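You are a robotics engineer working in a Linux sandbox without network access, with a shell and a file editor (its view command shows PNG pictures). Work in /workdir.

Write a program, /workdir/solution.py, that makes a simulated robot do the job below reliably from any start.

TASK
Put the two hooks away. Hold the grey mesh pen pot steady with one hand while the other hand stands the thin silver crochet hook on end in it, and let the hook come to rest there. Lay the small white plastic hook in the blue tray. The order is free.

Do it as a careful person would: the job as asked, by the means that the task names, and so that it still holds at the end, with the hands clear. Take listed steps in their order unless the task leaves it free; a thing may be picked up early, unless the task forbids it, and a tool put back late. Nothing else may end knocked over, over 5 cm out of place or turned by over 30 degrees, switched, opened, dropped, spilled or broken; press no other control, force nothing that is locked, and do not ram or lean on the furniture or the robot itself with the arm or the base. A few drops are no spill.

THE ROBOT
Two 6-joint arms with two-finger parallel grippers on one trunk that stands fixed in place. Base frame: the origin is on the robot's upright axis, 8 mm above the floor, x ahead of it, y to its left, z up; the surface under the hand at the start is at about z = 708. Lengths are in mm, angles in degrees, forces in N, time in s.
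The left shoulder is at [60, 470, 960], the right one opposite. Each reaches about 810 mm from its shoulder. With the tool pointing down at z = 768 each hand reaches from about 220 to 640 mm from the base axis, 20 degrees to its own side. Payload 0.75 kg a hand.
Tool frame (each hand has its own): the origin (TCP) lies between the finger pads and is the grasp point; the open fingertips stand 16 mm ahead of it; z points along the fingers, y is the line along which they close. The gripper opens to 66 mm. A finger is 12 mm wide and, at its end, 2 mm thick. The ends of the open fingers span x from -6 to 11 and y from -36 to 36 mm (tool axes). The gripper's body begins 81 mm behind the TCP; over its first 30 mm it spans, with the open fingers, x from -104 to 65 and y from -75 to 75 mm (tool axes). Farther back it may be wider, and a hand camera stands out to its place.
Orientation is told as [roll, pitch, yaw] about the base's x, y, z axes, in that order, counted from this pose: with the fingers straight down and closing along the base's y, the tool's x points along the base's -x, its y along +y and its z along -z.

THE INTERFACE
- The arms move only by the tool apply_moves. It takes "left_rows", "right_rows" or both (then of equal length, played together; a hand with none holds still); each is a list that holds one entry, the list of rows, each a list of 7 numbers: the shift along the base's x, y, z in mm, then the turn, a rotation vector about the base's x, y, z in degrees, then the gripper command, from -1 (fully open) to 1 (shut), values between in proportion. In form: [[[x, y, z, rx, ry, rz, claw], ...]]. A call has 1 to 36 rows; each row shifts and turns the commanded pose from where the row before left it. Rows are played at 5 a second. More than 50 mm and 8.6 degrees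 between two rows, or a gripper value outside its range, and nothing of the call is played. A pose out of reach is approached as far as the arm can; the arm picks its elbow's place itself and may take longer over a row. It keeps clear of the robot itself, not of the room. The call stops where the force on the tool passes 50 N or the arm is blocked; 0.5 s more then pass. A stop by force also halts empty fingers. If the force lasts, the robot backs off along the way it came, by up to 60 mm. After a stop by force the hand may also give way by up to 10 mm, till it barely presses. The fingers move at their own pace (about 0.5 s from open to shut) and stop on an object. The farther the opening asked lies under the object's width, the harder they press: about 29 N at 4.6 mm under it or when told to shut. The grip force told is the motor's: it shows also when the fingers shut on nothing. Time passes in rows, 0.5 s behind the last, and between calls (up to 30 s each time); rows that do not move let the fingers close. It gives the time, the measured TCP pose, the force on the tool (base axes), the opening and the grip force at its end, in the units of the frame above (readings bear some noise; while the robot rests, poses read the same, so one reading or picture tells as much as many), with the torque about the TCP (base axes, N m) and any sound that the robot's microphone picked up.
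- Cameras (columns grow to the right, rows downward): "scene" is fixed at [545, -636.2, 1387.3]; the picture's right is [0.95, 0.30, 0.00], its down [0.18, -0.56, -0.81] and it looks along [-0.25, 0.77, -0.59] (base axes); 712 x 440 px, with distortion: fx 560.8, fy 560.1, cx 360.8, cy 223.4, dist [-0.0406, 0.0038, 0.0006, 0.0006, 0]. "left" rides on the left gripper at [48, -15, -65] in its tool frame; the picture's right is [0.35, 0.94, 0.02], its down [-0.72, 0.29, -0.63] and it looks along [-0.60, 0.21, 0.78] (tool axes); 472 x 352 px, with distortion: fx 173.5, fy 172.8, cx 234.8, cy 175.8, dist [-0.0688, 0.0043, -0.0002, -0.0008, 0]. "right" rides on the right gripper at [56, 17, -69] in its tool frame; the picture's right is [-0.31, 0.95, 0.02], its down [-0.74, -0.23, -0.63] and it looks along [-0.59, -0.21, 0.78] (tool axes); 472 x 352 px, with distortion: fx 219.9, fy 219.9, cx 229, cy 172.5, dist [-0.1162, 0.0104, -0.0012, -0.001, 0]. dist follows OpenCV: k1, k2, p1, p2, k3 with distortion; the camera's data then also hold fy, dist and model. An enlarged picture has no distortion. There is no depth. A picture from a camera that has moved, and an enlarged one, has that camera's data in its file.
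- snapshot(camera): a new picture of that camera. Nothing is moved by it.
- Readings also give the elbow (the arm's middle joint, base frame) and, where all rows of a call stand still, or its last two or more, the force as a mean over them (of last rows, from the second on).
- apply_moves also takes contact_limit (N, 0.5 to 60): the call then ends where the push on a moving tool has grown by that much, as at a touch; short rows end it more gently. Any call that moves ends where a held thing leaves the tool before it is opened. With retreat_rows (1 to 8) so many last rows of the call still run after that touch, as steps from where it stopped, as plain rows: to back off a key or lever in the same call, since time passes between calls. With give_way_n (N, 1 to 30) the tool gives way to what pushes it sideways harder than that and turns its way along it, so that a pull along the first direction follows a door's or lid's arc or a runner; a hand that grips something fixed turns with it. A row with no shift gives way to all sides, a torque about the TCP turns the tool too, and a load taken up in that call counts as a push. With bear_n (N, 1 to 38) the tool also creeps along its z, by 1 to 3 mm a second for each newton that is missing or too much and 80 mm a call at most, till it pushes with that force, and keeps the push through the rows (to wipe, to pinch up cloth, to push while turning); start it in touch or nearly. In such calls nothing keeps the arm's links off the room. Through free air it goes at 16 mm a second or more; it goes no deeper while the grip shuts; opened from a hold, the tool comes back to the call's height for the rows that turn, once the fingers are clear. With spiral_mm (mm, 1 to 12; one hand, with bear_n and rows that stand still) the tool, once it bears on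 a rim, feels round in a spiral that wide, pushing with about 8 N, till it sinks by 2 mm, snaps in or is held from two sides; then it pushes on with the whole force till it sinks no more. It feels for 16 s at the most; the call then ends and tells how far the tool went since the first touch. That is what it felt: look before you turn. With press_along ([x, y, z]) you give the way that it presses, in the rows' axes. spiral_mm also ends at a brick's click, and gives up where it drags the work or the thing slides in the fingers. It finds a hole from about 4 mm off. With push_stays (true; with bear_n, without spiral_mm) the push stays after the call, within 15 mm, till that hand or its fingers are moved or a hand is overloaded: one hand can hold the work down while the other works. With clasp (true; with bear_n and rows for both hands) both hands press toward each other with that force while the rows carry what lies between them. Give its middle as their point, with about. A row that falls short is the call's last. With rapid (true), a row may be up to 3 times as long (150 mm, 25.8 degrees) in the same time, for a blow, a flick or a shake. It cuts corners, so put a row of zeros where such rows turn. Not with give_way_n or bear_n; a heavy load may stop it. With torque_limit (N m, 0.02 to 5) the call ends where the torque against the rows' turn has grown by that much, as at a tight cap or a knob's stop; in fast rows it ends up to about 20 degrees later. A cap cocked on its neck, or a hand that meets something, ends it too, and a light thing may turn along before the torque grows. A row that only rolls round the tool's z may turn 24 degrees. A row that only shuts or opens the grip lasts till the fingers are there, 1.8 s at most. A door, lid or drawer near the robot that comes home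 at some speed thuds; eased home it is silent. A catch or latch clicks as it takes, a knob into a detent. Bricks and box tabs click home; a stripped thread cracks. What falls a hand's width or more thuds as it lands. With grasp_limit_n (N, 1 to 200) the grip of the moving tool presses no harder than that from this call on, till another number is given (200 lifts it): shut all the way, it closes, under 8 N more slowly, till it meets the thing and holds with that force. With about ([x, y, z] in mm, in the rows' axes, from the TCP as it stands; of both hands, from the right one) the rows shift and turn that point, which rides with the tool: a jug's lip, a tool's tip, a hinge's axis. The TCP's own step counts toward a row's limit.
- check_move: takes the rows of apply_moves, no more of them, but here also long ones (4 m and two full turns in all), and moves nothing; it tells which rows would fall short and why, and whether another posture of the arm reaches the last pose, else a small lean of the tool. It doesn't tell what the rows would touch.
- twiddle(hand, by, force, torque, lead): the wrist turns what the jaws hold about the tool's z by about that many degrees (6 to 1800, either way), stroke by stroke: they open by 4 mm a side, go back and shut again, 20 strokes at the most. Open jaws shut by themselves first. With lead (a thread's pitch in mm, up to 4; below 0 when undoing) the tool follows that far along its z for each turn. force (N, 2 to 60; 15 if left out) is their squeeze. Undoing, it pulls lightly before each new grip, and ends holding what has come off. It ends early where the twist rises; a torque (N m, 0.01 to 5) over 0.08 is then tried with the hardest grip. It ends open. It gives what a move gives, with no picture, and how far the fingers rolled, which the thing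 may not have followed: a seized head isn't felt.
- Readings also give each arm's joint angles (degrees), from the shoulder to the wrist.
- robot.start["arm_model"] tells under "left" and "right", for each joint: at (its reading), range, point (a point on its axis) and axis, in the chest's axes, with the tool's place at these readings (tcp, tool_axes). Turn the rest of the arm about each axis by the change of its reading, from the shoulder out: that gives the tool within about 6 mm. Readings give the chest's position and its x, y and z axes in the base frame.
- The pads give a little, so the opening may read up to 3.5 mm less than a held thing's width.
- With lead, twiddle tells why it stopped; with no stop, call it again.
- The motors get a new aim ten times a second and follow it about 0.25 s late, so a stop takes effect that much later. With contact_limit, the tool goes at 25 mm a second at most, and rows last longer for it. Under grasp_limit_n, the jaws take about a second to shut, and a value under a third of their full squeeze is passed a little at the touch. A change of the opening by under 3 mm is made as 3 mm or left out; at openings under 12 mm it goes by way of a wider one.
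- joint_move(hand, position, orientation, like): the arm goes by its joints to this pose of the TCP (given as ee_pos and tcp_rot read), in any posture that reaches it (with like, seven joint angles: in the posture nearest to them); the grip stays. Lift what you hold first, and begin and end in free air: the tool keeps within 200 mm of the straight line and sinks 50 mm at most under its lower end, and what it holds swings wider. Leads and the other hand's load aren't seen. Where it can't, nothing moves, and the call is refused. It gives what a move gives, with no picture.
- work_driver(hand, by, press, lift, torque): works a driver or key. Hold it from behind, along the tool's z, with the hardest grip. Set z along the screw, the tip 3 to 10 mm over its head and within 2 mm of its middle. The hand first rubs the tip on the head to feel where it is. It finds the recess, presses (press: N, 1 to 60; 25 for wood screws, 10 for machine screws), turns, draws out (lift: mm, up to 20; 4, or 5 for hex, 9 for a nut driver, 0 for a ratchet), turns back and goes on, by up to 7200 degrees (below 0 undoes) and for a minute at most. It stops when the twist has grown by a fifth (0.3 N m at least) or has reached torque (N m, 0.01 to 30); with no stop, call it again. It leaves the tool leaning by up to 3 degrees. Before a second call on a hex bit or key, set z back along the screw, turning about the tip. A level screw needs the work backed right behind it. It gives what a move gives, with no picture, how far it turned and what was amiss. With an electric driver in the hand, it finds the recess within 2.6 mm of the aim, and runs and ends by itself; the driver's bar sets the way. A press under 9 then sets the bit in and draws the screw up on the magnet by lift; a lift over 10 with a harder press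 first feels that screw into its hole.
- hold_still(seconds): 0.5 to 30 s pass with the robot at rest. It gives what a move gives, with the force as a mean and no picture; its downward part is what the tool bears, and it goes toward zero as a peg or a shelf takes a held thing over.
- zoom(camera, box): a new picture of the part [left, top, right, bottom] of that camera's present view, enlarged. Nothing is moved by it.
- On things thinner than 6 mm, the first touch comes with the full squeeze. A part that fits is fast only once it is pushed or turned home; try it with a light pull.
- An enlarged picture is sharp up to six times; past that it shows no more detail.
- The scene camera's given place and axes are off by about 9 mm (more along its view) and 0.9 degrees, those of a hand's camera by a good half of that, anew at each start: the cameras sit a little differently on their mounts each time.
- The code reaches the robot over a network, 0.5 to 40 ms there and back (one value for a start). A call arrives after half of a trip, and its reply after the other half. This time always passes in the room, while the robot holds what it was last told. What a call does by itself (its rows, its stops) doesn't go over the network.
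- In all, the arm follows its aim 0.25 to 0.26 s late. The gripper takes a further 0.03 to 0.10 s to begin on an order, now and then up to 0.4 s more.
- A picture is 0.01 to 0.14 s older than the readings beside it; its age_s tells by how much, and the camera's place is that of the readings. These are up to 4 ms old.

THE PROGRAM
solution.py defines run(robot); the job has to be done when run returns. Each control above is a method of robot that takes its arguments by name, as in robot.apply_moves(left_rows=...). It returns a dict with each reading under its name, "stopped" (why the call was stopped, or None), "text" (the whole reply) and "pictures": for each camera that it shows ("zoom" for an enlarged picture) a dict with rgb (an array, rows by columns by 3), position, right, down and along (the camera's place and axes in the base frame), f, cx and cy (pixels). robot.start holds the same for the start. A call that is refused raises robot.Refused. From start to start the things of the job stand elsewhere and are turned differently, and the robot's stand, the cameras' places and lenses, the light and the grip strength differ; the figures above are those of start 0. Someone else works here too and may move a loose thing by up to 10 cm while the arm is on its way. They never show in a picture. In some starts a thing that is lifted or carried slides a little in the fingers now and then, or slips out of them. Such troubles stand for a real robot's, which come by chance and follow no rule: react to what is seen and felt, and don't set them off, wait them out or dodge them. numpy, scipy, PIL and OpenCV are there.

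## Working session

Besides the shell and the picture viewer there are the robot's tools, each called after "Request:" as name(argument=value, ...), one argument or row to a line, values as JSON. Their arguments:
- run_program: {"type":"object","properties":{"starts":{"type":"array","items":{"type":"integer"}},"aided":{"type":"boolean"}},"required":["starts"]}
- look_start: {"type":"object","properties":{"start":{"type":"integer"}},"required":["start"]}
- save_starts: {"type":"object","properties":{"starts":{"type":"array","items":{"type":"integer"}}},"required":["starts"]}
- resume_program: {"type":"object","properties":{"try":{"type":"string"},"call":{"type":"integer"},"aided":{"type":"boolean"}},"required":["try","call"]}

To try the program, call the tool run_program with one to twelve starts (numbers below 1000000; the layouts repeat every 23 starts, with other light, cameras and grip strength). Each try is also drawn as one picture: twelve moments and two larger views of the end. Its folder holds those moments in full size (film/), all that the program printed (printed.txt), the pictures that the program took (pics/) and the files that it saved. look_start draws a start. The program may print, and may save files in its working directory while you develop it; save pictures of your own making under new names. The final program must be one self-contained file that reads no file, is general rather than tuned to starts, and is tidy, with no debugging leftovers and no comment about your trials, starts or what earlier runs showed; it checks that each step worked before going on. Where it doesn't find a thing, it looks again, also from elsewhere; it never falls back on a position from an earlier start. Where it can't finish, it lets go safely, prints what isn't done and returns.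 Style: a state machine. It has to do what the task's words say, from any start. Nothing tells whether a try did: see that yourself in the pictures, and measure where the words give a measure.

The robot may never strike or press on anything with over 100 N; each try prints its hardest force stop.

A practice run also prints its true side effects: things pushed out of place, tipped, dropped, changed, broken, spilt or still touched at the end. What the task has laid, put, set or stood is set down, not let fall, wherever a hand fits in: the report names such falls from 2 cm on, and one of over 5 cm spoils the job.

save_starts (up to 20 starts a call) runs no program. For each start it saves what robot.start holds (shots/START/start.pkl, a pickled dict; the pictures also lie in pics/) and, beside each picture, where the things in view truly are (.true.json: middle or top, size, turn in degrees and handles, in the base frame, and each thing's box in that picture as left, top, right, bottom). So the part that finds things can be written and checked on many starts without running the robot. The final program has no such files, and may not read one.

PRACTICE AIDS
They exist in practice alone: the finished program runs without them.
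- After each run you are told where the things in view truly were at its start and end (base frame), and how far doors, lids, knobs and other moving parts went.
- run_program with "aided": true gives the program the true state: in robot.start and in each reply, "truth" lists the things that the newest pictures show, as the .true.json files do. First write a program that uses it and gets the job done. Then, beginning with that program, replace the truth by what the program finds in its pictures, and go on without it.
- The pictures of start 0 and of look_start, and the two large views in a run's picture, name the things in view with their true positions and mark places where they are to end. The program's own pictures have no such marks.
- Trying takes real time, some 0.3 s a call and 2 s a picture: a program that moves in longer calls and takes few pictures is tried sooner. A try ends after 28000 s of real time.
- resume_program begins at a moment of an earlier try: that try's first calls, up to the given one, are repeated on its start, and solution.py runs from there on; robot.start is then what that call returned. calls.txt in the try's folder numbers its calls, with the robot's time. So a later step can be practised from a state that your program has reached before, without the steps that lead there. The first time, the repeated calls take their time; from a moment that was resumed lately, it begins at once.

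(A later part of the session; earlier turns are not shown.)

```bash
cd /workdir/dev && cat src/60_arm.py src/70_eyes.py src/80_plans.py
```

```text
# --------------------------------------------------------------------------------------
# Moving an arm
# --------------------------------------------------------------------------------------

class Link:
    """The robot and its newest readings."""

    def __init__(self, robot):
        self.robot = robot
        self.reading = robot.start

    def call(self, name, **arguments):
        try:
            reply = getattr(self.robot, name)(**arguments)
        except self.robot.Refused as refusal:
            raise Setback(f"{name} was refused: {refusal}") from None
        if "left_ee_pos" in reply:
            self.reading = reply
        return reply


class Arm:
    """One arm. Its poses are true ones: the calibration corrects the readings."""
    FRICTION = np.array([0.25, 0.65, 0.35, 0.2, 0.1, 0.1]) * DEG  # how far joints trail their aim
    MARGIN = 30.0

    def __init__(self, side, link, calibration, room):
        self.side, self.link, self.calibration, self.room = side, link, calibration, room
        self.other = None
        self.claw = -1.0
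        self.aim = read_pose(link.reading, side)  # the commanded pose
        self.trailing = np.zeros(6)  # the way that each joint last turned
        self.load = NO_LOAD  # balls round the held thing, tool frame

    @property
    def q(self):
        return (inverse(self.side, *read_pose(self.link.reading, self.side))
                + self.calibration.joint_errors(self.side))

    @property
    def pose(self):
        tcp, axes = forward(self.side, self.q)[2:]
        return tcp + self.calibration.shifts[self.side], axes

    @property
    def gap(self):
        return float(self.link.reading[self.side + "_finger_gap"])

    @property
    def push(self):
        """The upward force on the tool."""
        return float(self.link.reading[self.side + "_force"][2])

    def joints(self, tcp, axes):
        return inverse(self.side, tcp - self.calibration.shifts[self.side], axes)

    def slack(self, q):
        """As slack, but the arm also has to stay on the work's side of its shoulder."""
        return np.minimum(slack(q), 35 * DEG - q[..., 0] * np.sign(SHOULDER[self.side][1]))

    def balls(self, q, gap=None, load=None):
        """Balls round the fingers, the rest of the hand, its load, the forearm and the upper arm."""
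        local = np.vstack([FINGER_BALLS, FINGER_BALLS * [1, -1, 1, 1], BODY_BALLS,
                           [*self.calibration.mount(self.side)[0], 20],
                           self.load if load is None else load])
        opening = np.zeros((len(local), 3))
        opening[:2 * len(FINGER_BALLS), 1] = np.repeat([0.5, -0.5], len(FINGER_BALLS))
        places = local[:, :3] + np.multiply.outer(self.gap if gap is None else gap, opening)
        elbow, wrist, tcp, axes = forward(self.side, q)
        share = np.linspace(1 / 6, 1, 6)[:, None]
        centres = self.calibration.shifts[self.side] + np.concatenate([
            tcp[..., None, :] + places @ np.swapaxes(axes, -1, -2),
            wrist[..., None, :] + share * (elbow - wrist)[..., None, :],
            elbow[..., None, :] + share * (SHOULDER[self.side] - elbow)[..., None, :]], -2)
        radii = np.concatenate([local[:, 3], np.full(12, 42.0)])[:, None]
        return np.concatenate([centres, np.broadcast_to(radii, centres.shape[:-1] + (1,))], -1)

    def clearance(self, q, gap=None, load=None, skip=()):
        balls = self.balls(q, gap, load)
        return np.minimum(self.room.clearance(balls, skip),
                          ball_gap(balls, self.other.balls(self.other.q)))

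    def send(self, rows, **options):
        for first in range(0, len(rows), 36):
            part = [[*map(float, row), self.claw] for row in rows[first:first + 36]]
            reply = self.link.call("apply_moves", **{self.side + "_rows": [part]}, **options)
            for row in np.array(part):
                self.aim = self.aim[0] + row[:3], rotation(row[3:6] * DEG) @ self.aim[1]
            read = read_pose(reply, self.side)
            lag = steps_between(*map(np.stack, zip(read, self.aim))).reshape(2, 3)
            if (reply["stopped"] or "out of reach" in reply["text"]
                    or (np.linalg.norm(lag, axis=1) > [30, 6]).any()):
                self.aim = read
            if reply["stopped"]:
                raise Setback(f"the {self.side} arm {reply['stopped']}")

    def grip(self, gap, force=200):
        self.claw = float(np.clip(1 - 2 * gap / FULL_GAP, -1, 1))
        self.send(np.zeros((2, 6)), grasp_limit_n=force)

    def play(self, path, step, keep_lag):
        """Follow a dense joint path from here, in rows of at most step mm that ease in and out.
        Joints that turn round are given the extra way that their friction takes up. Over a
        short way the arm keeps its present lag behind the commanded pose."""
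        shares = np.concatenate([[0], np.cumsum(self.strides(path, step))])
        count = int(np.ceil(shares[-1]))
        pace = np.ones(max(count, 1)) if count < 3 else np.r_[0.3, 0.7, np.ones(count - 2), 0.7, 0.3]
        marks = np.concatenate([[0], np.cumsum(pace)]) * shares[-1] / pace.sum()
        path = np.column_stack([np.interp(marks, shares, joint) for joint in path.T])
        aims = [path[0] + self.FRICTION * self.trailing]
        for before, q in zip(path, path[1:]):
            self.trailing = np.clip(self.trailing + (q - before) / (0.25 * DEG), -1, 1)
            aims.append(q + self.FRICTION * self.trailing)
        tcp, axes = forward(self.side, aims - self.calibration.joint_errors(self.side))[2:]
        if not keep_lag:
            tcp[0], axes[0] = self.aim
        self.send(steps_between(tcp, axes))

    def strides(self, path, step):
        """The length of each piece of a joint path, counted in rows."""
        steps = steps_between(*forward(self.side, path)[2:])
        return np.maximum.reduce([np.linalg.norm(steps[:, :3], axis=1) / step,
                                  np.linalg.norm(steps[:, 3:], axis=1) / min(6.0, step / 2),
                                  np.abs(np.diff(path, axis=0)).max(1) / (8 * DEG)]) + 1e-9

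    def glide(self, tcp, axes, step=12.0):
        """Move the tool along a straight line."""
        here, lean = self.pose
        share = np.linspace(0, 1, 25)[:, None]
        swing = Rotation.from_matrix(axes @ lean.T).as_rotvec()
        path = self.joints(here + share * (tcp - here), rotation(share * swing) @ lean)
        if slack(path).min() < min(slack(path[0]), 0) - 8 * DEG:
            raise Setback(f"a straight move is out of the {self.side} arm's reach")
        self.play(np.unwrap(path, axis=0), step, keep_lag=True)

    def settle(self, tcp, axes, step=12.0, within=1.5):
        """Glide there and take out what the soft joints leave over."""
        for _ in range(4):
            self.glide(tcp, axes, step)
            if np.linalg.norm(self.pose[0] - tcp) < within:
                break

    def travel(self, goal, skip=()):
        """Go to these joint angles by the shortest way that is found to be clear."""
        if np.abs(goal - self.q).max() < 1.5 * DEG:
            return
        best, best_lack = None, np.inf
        for stops in self.routes(self.q, goal):
            path = np.concatenate([np.linspace(a, b, 24) for a, b in zip(stops, stops[1:])])
            free = self.clearance(path, skip=skip)
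            tcp = forward(self.side, path)[2]
            gone = np.cumsum(np.linalg.norm(np.diff(tcp, axis=0, prepend=tcp[:1]), axis=1))
            if slack(path).min() < min(slack(path[0]), slack(goal), 0) - DEG:
                continue
            wanted = np.minimum(self.MARGIN, np.minimum(free[0] + 0.1 * gone,
                                                        free[-1] + 0.1 * (gone[-1] - gone)) - 3)
            if (wanted - free).max() < best_lack:
                best, best_lack = path, (wanted - free).max()
            if best_lack <= 0:
                break
        if best_lack > 20:
            raise Setback(f"no clear way was found for the {self.side} arm")
        self.play(best, 22.0 if len(self.load) else 30.0, keep_lag=False)

    def routes(self, start, goal):
        """Lists of joint angles to pass: straight, over the top, and by a place aside."""
        yield [start, goal]
        for out, back in sorted(itertools.product((0, 50, 110, 180), repeat=2), key=sum)[1:]:
            yield [start, self.raised(start, out), self.raised(goal, back), goal]
        random = np.random.default_rng(0)
        for spread in np.linspace(10, 45, 80) * DEG:
            aside = np.clip((start + goal) / 2 + random.normal(0, spread, 6), JOINT_LOW, JOINT_HIGH)
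            aside[0] = np.clip(aside[0], *(np.sort([start[0], goal[0]]) + [-0.3, 0.3]))
            yield [start, self.raised(start, 50), aside, self.raised(goal, 50), goal]

    def raised(self, q, by):
        """The same pose higher up, drawn toward the shoulder as far as reach requires."""
        tcp, axes = forward(self.side, q)[2:]
        higher = self.joints(tcp + UP * by - level(q[0]) * np.arange(0, 200, 20)[:, None], axes)
        return np.clip(higher[np.argmax(higher[:, 2] > JOINT_LOW[2])], JOINT_LOW, JOINT_HIGH)


# --------------------------------------------------------------------------------------
# Taking pictures
# --------------------------------------------------------------------------------------

class Eyes:
    def __init__(self, link, calibration, arms):
        self.link, self.calibration, self.arms = link, calibration, arms
        self.lenses = link.robot.start["pictures"]
        self.first = {camera: View(camera, picture) for camera, picture in self.lenses.items()}

    def camera_pose(self, camera):
        if camera == "scene":
            view = self.calibration.place(self.first[camera])
            return view.position, view.axes
        offset, lean = self.calibration.mount(camera)
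        tcp, axes = self.arms[camera].pose
        return tcp + axes @ offset, axes @ lean

    def whole(self, camera):
        reply = self.link.call("snapshot", camera=camera)
        return self.calibration.place(View(camera, reply["pictures"][camera]))

    def zoom(self, camera, points, margin=0.0):
        """An enlarged picture that takes in these points, with an angle to spare round them."""
        position, axes = self.camera_pose(camera)
        local = (points - position) @ axes
        flat = np.clip(local[:, :2] / np.maximum(local[:, 2:], 10), -1.7, 1.7)
        uv = cv2.projectPoints(np.column_stack([flat, np.ones(len(flat))]), np.zeros(3),
                               np.zeros(3), *lens_of(self.lenses[camera]))[0][:, 0]
        size, spare = self.first[camera].size, margin * self.first[camera].f
        low = np.clip(uv.min(0) - spare, 0, size - 40)
        high = np.clip(uv.max(0) + spare, low + 40, size)
        half = size * np.clip(((high - low) / size).max(), 1 / 6, 1) / 2
        middle = np.clip((low + high) / 2, half, size - half)
        box = [int(round(v)) for v in (*(middle - half), *(middle + half))]
        reply = self.link.call("zoom", camera=camera, box=box)
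        return self.calibration.place(View(camera, reply["pictures"]["zoom"]))

    def panorama(self, camera, points):
        """A camera's whole picture, made sharp round these points from enlarged tiles."""
        view = self.whole(camera)
        tile = view.size
        times = float(np.clip(1.6 / view.pixels_per_mm(points.mean(0)), 2, 5))
        view.size = np.round(tile * times).astype(int)
        view.f, view.centre = view.f * times, view.centre * times
        coarse = cv2.warpAffine(view.rgb, np.eye(2, 3) * times, tuple(view.size))
        total, weights = coarse * 1e-3, np.full(coarse.shape[:2] + (1,), 1e-3, np.float32)
        uv = view.project(points)
        for middle in tile_middles(uv[view.shows(uv)], tile - 50):
            corners = middle + (tile / 2 - 5) * np.column_stack(choices((-1, 1), (-1, 1)))
            part = self.zoom(camera, view.position + view.rays(corners) * 1000)
            scale = view.f / part.f
            warp = np.column_stack([np.eye(2) * scale, view.centre - scale * part.centre])
            fade = np.pad(np.ones(part.size[::-1] - 44, np.float32), 20, "linear_ramp")
            rgb = cv2.warpAffine(part.rgb, warp, tuple(view.size))
            weight = cv2.warpAffine(np.pad(fade, 2), warp, tuple(view.size))[..., None]
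            inside = weight[::5, ::5, 0] > 0.5
            gain = np.median((coarse[::5, ::5][inside] + 1) / (rgb[::5, ::5][inside] + 1), 0)
            total += rgb * gain * weight
            weights += weight
        share = np.minimum(weights, 1)
        view.rgb = total / weights * share + coarse * (1 - share)
        return view

    def sight_lines(self, points):
        """Points on the lines from the scene camera to these points, as balls."""
        lens = self.camera_pose("scene")[0]
        along = points[:, None] + unit(lens - points)[:, None] * np.arange(0, 800, 25)[:, None]
        return np.pad(along.reshape(-1, 3), ((0, 0), (0, 1)))


def tile_middles(uv, tile):
    """Middles of tiles, in strips, that cover these pixel places."""
    def spread(values, width):
        count = max(int(np.ceil(np.ptp(values) / width)), 1)
        return (values.min() + values.max()) / 2 + (np.arange(count) - (count - 1) / 2) * width

    middles = []
    for v in spread(uv[:, 1], tile[1]) if len(uv) else ():
        strip = uv[np.abs(uv[:, 1] - v) <= tile[1] / 2, 0]
        middles += [np.array([u, v]) for u in spread(strip, tile[0])] if len(strip) else []
    return middles


def viewing_place(arm, target, axes, distance):
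    """Where the TCP is when the hand camera has the target just clear of the fingertips."""
    lens = arm.calibration.mount(arm.side)[0]
    spot = lens + unit(TIP + [20, 0, 0] - lens) * np.asarray(distance)[..., None]
    return target - (axes @ spot[..., None])[..., 0]


def calibration_pose(arm, target, used):
    """A safe posture with the target in view that differs most from those used already."""
    swing, tilt, roll, distance = choices(np.arange(-45, 46, 15), np.arange(-15, 61, 15),
                                          np.arange(-90, 91, 30), (340, 400, 470, 560))
    heading = bearing(target - SHOULDER[arm.side]) + swing * DEG
    axes = tool_axes(heading, tilt * DEG, roll * DEG)
    q = arm.joints(viewing_place(arm, target, axes, distance), axes)
    usable = ((arm.slack(q) > 10 * DEG) & (q[:, 1] > -50 * DEG)
              & (np.abs(q[:, 3]) < 70 * DEG) & (q[:, 4] > 35 * DEG))
    q, distance = q[usable], distance[usable]
    weights = np.array([0, 1, 1, 1.2, 1, 0.6])
    novelty = np.linalg.norm((q[:, None] - np.array(used)) * weights, axis=-1).min(1)
    merit = np.where(arm.clearance(q) > 12, novelty - distance / 400, -np.inf)
    if not np.isfinite(merit).any():
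        raise Setback(f"the {arm.side} hand has no safe place to look at the tray from")
    return q[merit.argmax()]


def parking_pose(arm, sight_lines, height):
    """A drawn-in posture that keeps out of the scene camera's sight lines."""
    inward = -np.sign(SHOULDER[arm.side][1])
    swing, reach, rise = choices(np.arange(-10, 91, 10), (190, 240, 300), (0, 60))
    heading = inward * swing * DEG
    tcp = SHOULDER[arm.side] * [1, 1, 0] + level(heading) * reach[:, None] + np.outer(height + rise, UP)
    q = arm.joints(tcp, tool_axes(heading, 0.0))
    merit = np.array([min(ball_gap(balls, sight_lines), 50.0) for balls in arm.balls(q)])
    merit -= 6 * np.abs(q[:, 0] - inward * 45 * DEG) + rise / 30
    return q[np.argmax(merit - 1e3 * (arm.slack(q) < 0) - 20 * np.maximum(25 - arm.clearance(q), 0))]


# --------------------------------------------------------------------------------------
# Choosing poses
# --------------------------------------------------------------------------------------

STUB = 15.0  # how far from its end the crochet hook is held
ROD_LEAN = 12 * DEG


class Poses:
    """Tool poses to choose from, each with the opening to come in with and a cost."""

    def __init__(self, tcp, axes, gap, cost):
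        self.tcp, self.axes, self.cost = tcp, axes, cost
        self.gap = np.broadcast_to(gap, np.shape(cost))

    def __getitem__(self, index):
        return Poses(self.tcp[index], self.axes[index], self.gap[index], self.cost[index])

    def ranked(self, count):
        """The cheapest of them, without those that are impossible."""
        order = np.argsort(self.cost)[:count]
        return self[order[np.isfinite(self.cost[order])]]

    def best(self, purpose):
        if not np.isfinite(self.cost).any():
            raise Setback(f"no pose was found {purpose}")
        return self[self.cost.argmin()]

    def weighed(self, arm, rise=0.0, skip=()):
        """With the cost of joints near their ends and of little room, here and higher up."""
        cost = np.array(self.cost, float)
        for height in {0.0, rise}:
            q = arm.joints(self.tcp + UP * height, self.axes)
            cost += lack(arm.slack(q) / DEG, 12, 0) + 0.1 * (q[:, 3] ** 2 + q[:, 5] ** 2)
            open_ = np.isfinite(cost)
            balls = arm.balls(q[open_], self.gap[open_], NO_LOAD)
            fingers, body = np.split(balls, [2 * len(FINGER_BALLS)], axis=1)
            above = (body[..., 2] - body[..., 3]).min(1) - arm.room.solids["table"][1]
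            cost[open_] += (lack(arm.room.clearance(fingers, ("table", *skip)), 5, -5)
                            + lack(arm.room.clearance(body), 25, 0) + lack(above, 45, 22))
        return Poses(self.tcp, self.axes, self.gap, cost)

    def balls(self, arm, load=NO_LOAD):
        return arm.balls(arm.joints(self.tcp, self.axes), self.gap, load)


def lack(value, wanted, least):
    """A cost that grows from nothing at the wanted value to impossible under the least one."""
    short = np.maximum(wanted - value, 0) / (wanted - least)
    return np.where(short > 1, np.inf, 8 * short ** 2)


def pinch_axes(heading, lean, cant):
    """Fingers that close across the heading, lean along it and cant to its side."""
    return turn("z", heading) @ turn("x", cant) @ tool_axes(0.0, lean)


def looking_poses(arm, target, distance, near):
    """Poses for a clear, steep look at the target, not far from the joint angles near."""
    swing, tilt, roll, far = choices(np.arange(-30, 31, 15), np.arange(-30, 51, 10),
                                     np.arange(-150, 151, 30), (1, 1.25, 1.55, 1.9))
    axes = tool_axes(bearing(target - SHOULDER[arm.side]) + swing * DEG, tilt * DEG, roll * DEG)
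    tcp = viewing_place(arm, target, axes, far * distance)
    line = tcp + axes @ arm.calibration.mount(arm.side)[0] - target
    sight = np.pad(target + line[:, None] * np.linspace(0.25, 1, 8)[:, None], ((0, 0), (0, 0), (0, 1)))
    cost = (lack(arm.room.clearance(sight, ("table", "unmapped")), 30, -30) + 6 * (far - 1)
            + lack(unit(line)[:, 2], 0.92, 0.4) + np.abs(arm.joints(tcp, axes) - near).sum(1))
    return Poses(tcp, axes, FULL_GAP, cost).weighed(arm)


def white_hook_grasps(arm, hook):
    spots, headings, widths = map(np.array, zip(*hook.pinches()))
    spots[:, 2] = np.maximum(spots[:, 2] - 3, hook.bottom + 5)
    k, flip, lean, cant = choices(range(len(spots)), (0, np.pi), np.arange(-30, 31, 10),
                                  np.arange(-20, 21, 10))
    axes = pinch_axes(headings[k] + flip, lean * DEG, cant * DEG)
    cost = (lean / 25) ** 2 + (cant / 8) ** 2 + widths[k] / 10
    return Poses(spots[k] - axes @ TIP, axes, widths[k] + 20, cost).weighed(arm, 45, (hook.NAME,))


def laying_poses(arm, grasp, hook, tray):
    """Poses in which the white hook, as it was grasped, lies on the tray's floor."""
    yaw, along, across = choices(np.arange(-180, 180, 15) * DEG, (-15, 0, 15), (-8, 0, 8))
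    place = tray.floor + np.column_stack([along, across]) @ tray.axes[:, :2].T
    tcp = place + turn("z", yaw) @ (grasp.tcp - [*hook.centre[:2], hook.bottom])
    cost = np.abs(yaw) + np.hypot(along, across) / 12
    return Poses(tcp, turn("z", yaw) @ grasp.axes, grasp.gap, cost).weighed(arm, 45, (hook.NAME,))


def plan_white_hook(arm, hook, tray):
    """The grasps of the white hook, each with the cost of laying it down as well."""
    grasps = white_hook_grasps(arm, hook).ranked(16)
    grasps.cost += [laying_poses(arm, grasp, hook, tray).cost.min() for grasp in grasps]
    return grasps


def rim_grasps(arm, pot, depth=10.0):
    """Poses in which one finger is inside of the pot's rim and the other outside."""
    around, flip, lean = choices(np.arange(0, 360, 15) * DEG, (-np.pi / 2, np.pi / 2),
                                 np.arange(-30, 61, 10) * DEG)
    axes = pinch_axes(around + flip, lean, 0.0)
    rim = pot.mouth + level(around) * (Pot.RADIUS - 0.02) * pot.size
    tips = rim + axes[:, :, 2] * (0.8 * depth / np.cos(lean))[:, None] - UP * 0.2 * depth
    cost = lack(-lean / DEG, -45, -62)
    return Poses(tips - axes @ TIP, axes, 28.0, cost).weighed(arm, 35, (pot.NAME,))


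def rod_grasps(arm, rod):
    end, flip, lean, cant = choices((-1, 1), (0, np.pi), np.arange(-32, 33, 8), np.arange(-21, 22, 7))
    axes = pinch_axes(bearing(rod.axes[:, 0]) + flip, lean * DEG, cant * DEG)
    spots = rod.centre + np.outer(end * (rod.HALF * rod.size - STUB), rod.axes[:, 0])
    cost = (cant / 5) ** 2 + (end < 0)
    return Poses(spots - axes @ TIP, axes, 26.0, cost).weighed(arm, 35, (rod.NAME,))


def free_end(rod):
    """For a rod placed in the tool frame: its end far from the fingers and the way there."""
    way = rod.axes[:, 0] * np.sign((rod.centre - TIP) @ rod.axes[:, 0])
    return rod.centre + way * rod.HALF * rod.size, way


def standing_poses(arm, rod, pot):
    """Poses in which the held rod (tool frame) stands on the pot's floor and all but leans on
    the rim."""
    foot, way = free_end(rod)
    toward, spin = choices(np.arange(0, 360, 30) * DEG, np.arange(0, 360, 12) * DEG)
    axes = (rotation(np.cross(UP, level(toward)) * ROD_LEAN) @ turn("z", spin)
            @ Rotation.align_vectors(-UP, way)[0].as_matrix())
    out = (Pot.RADIUS - 0.05 - rod.RADIUS - np.tan(ROD_LEAN)) * pot.size - 5
    tcp = pot.placed(UP * (Pot.FLOOR - 0.5)) + level(toward) * out - axes @ foot
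    return Poses(tcp, axes, 22.0, np.zeros(len(tcp))).weighed(arm, pot.size + 15)


def crowding(arm, stands, rod, others):
    """For each set of the other arm's balls, the cost of how near each pose comes to it."""
    hand = stands.balls(arm)[:, :-8]
    shaft = stands.balls(arm, rod.balls())[:, -12 - len(rod.balls()):-12]
    return np.array([lack(ball_gap(hand, other), 35, 4) + lack(ball_gap(shaft, other), 20, 2)
                     for other in others])


def plan_rod(arm, rod, pot, others):
    """The grasps of the rod, and for each set of the other arm's balls the cost of each grasp
    with that of standing the rod in the pot."""
    grasps = rod_grasps(arm, rod).ranked(24)
    costs = np.full((len(others), len(grasps.cost)), np.inf)
    for k, grasp in enumerate(grasps):
        held = rod.within(grasp.tcp, grasp.axes)
        stands = standing_poses(arm, held, pot).ranked(40)
        if len(stands.cost) and len(others):
            costs[:, k] = grasp.cost + (stands.cost + crowding(arm, stands, held, others)).min(1)
    return grasps, costs


def plan_hold(holder, rod, pot):
    """The holds on the pot, each with the cost of what the other hand then has to do."""
    holds = rim_grasps(holder, pot).ranked(120)
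    shut = Poses(holds.tcp, holds.axes, 5.0, holds.cost).balls(holder)[:, :-8]
    holds.cost += plan_rod(holder.other, rod, pot, shut)[1].min(1, initial=np.inf)
    return holds
```

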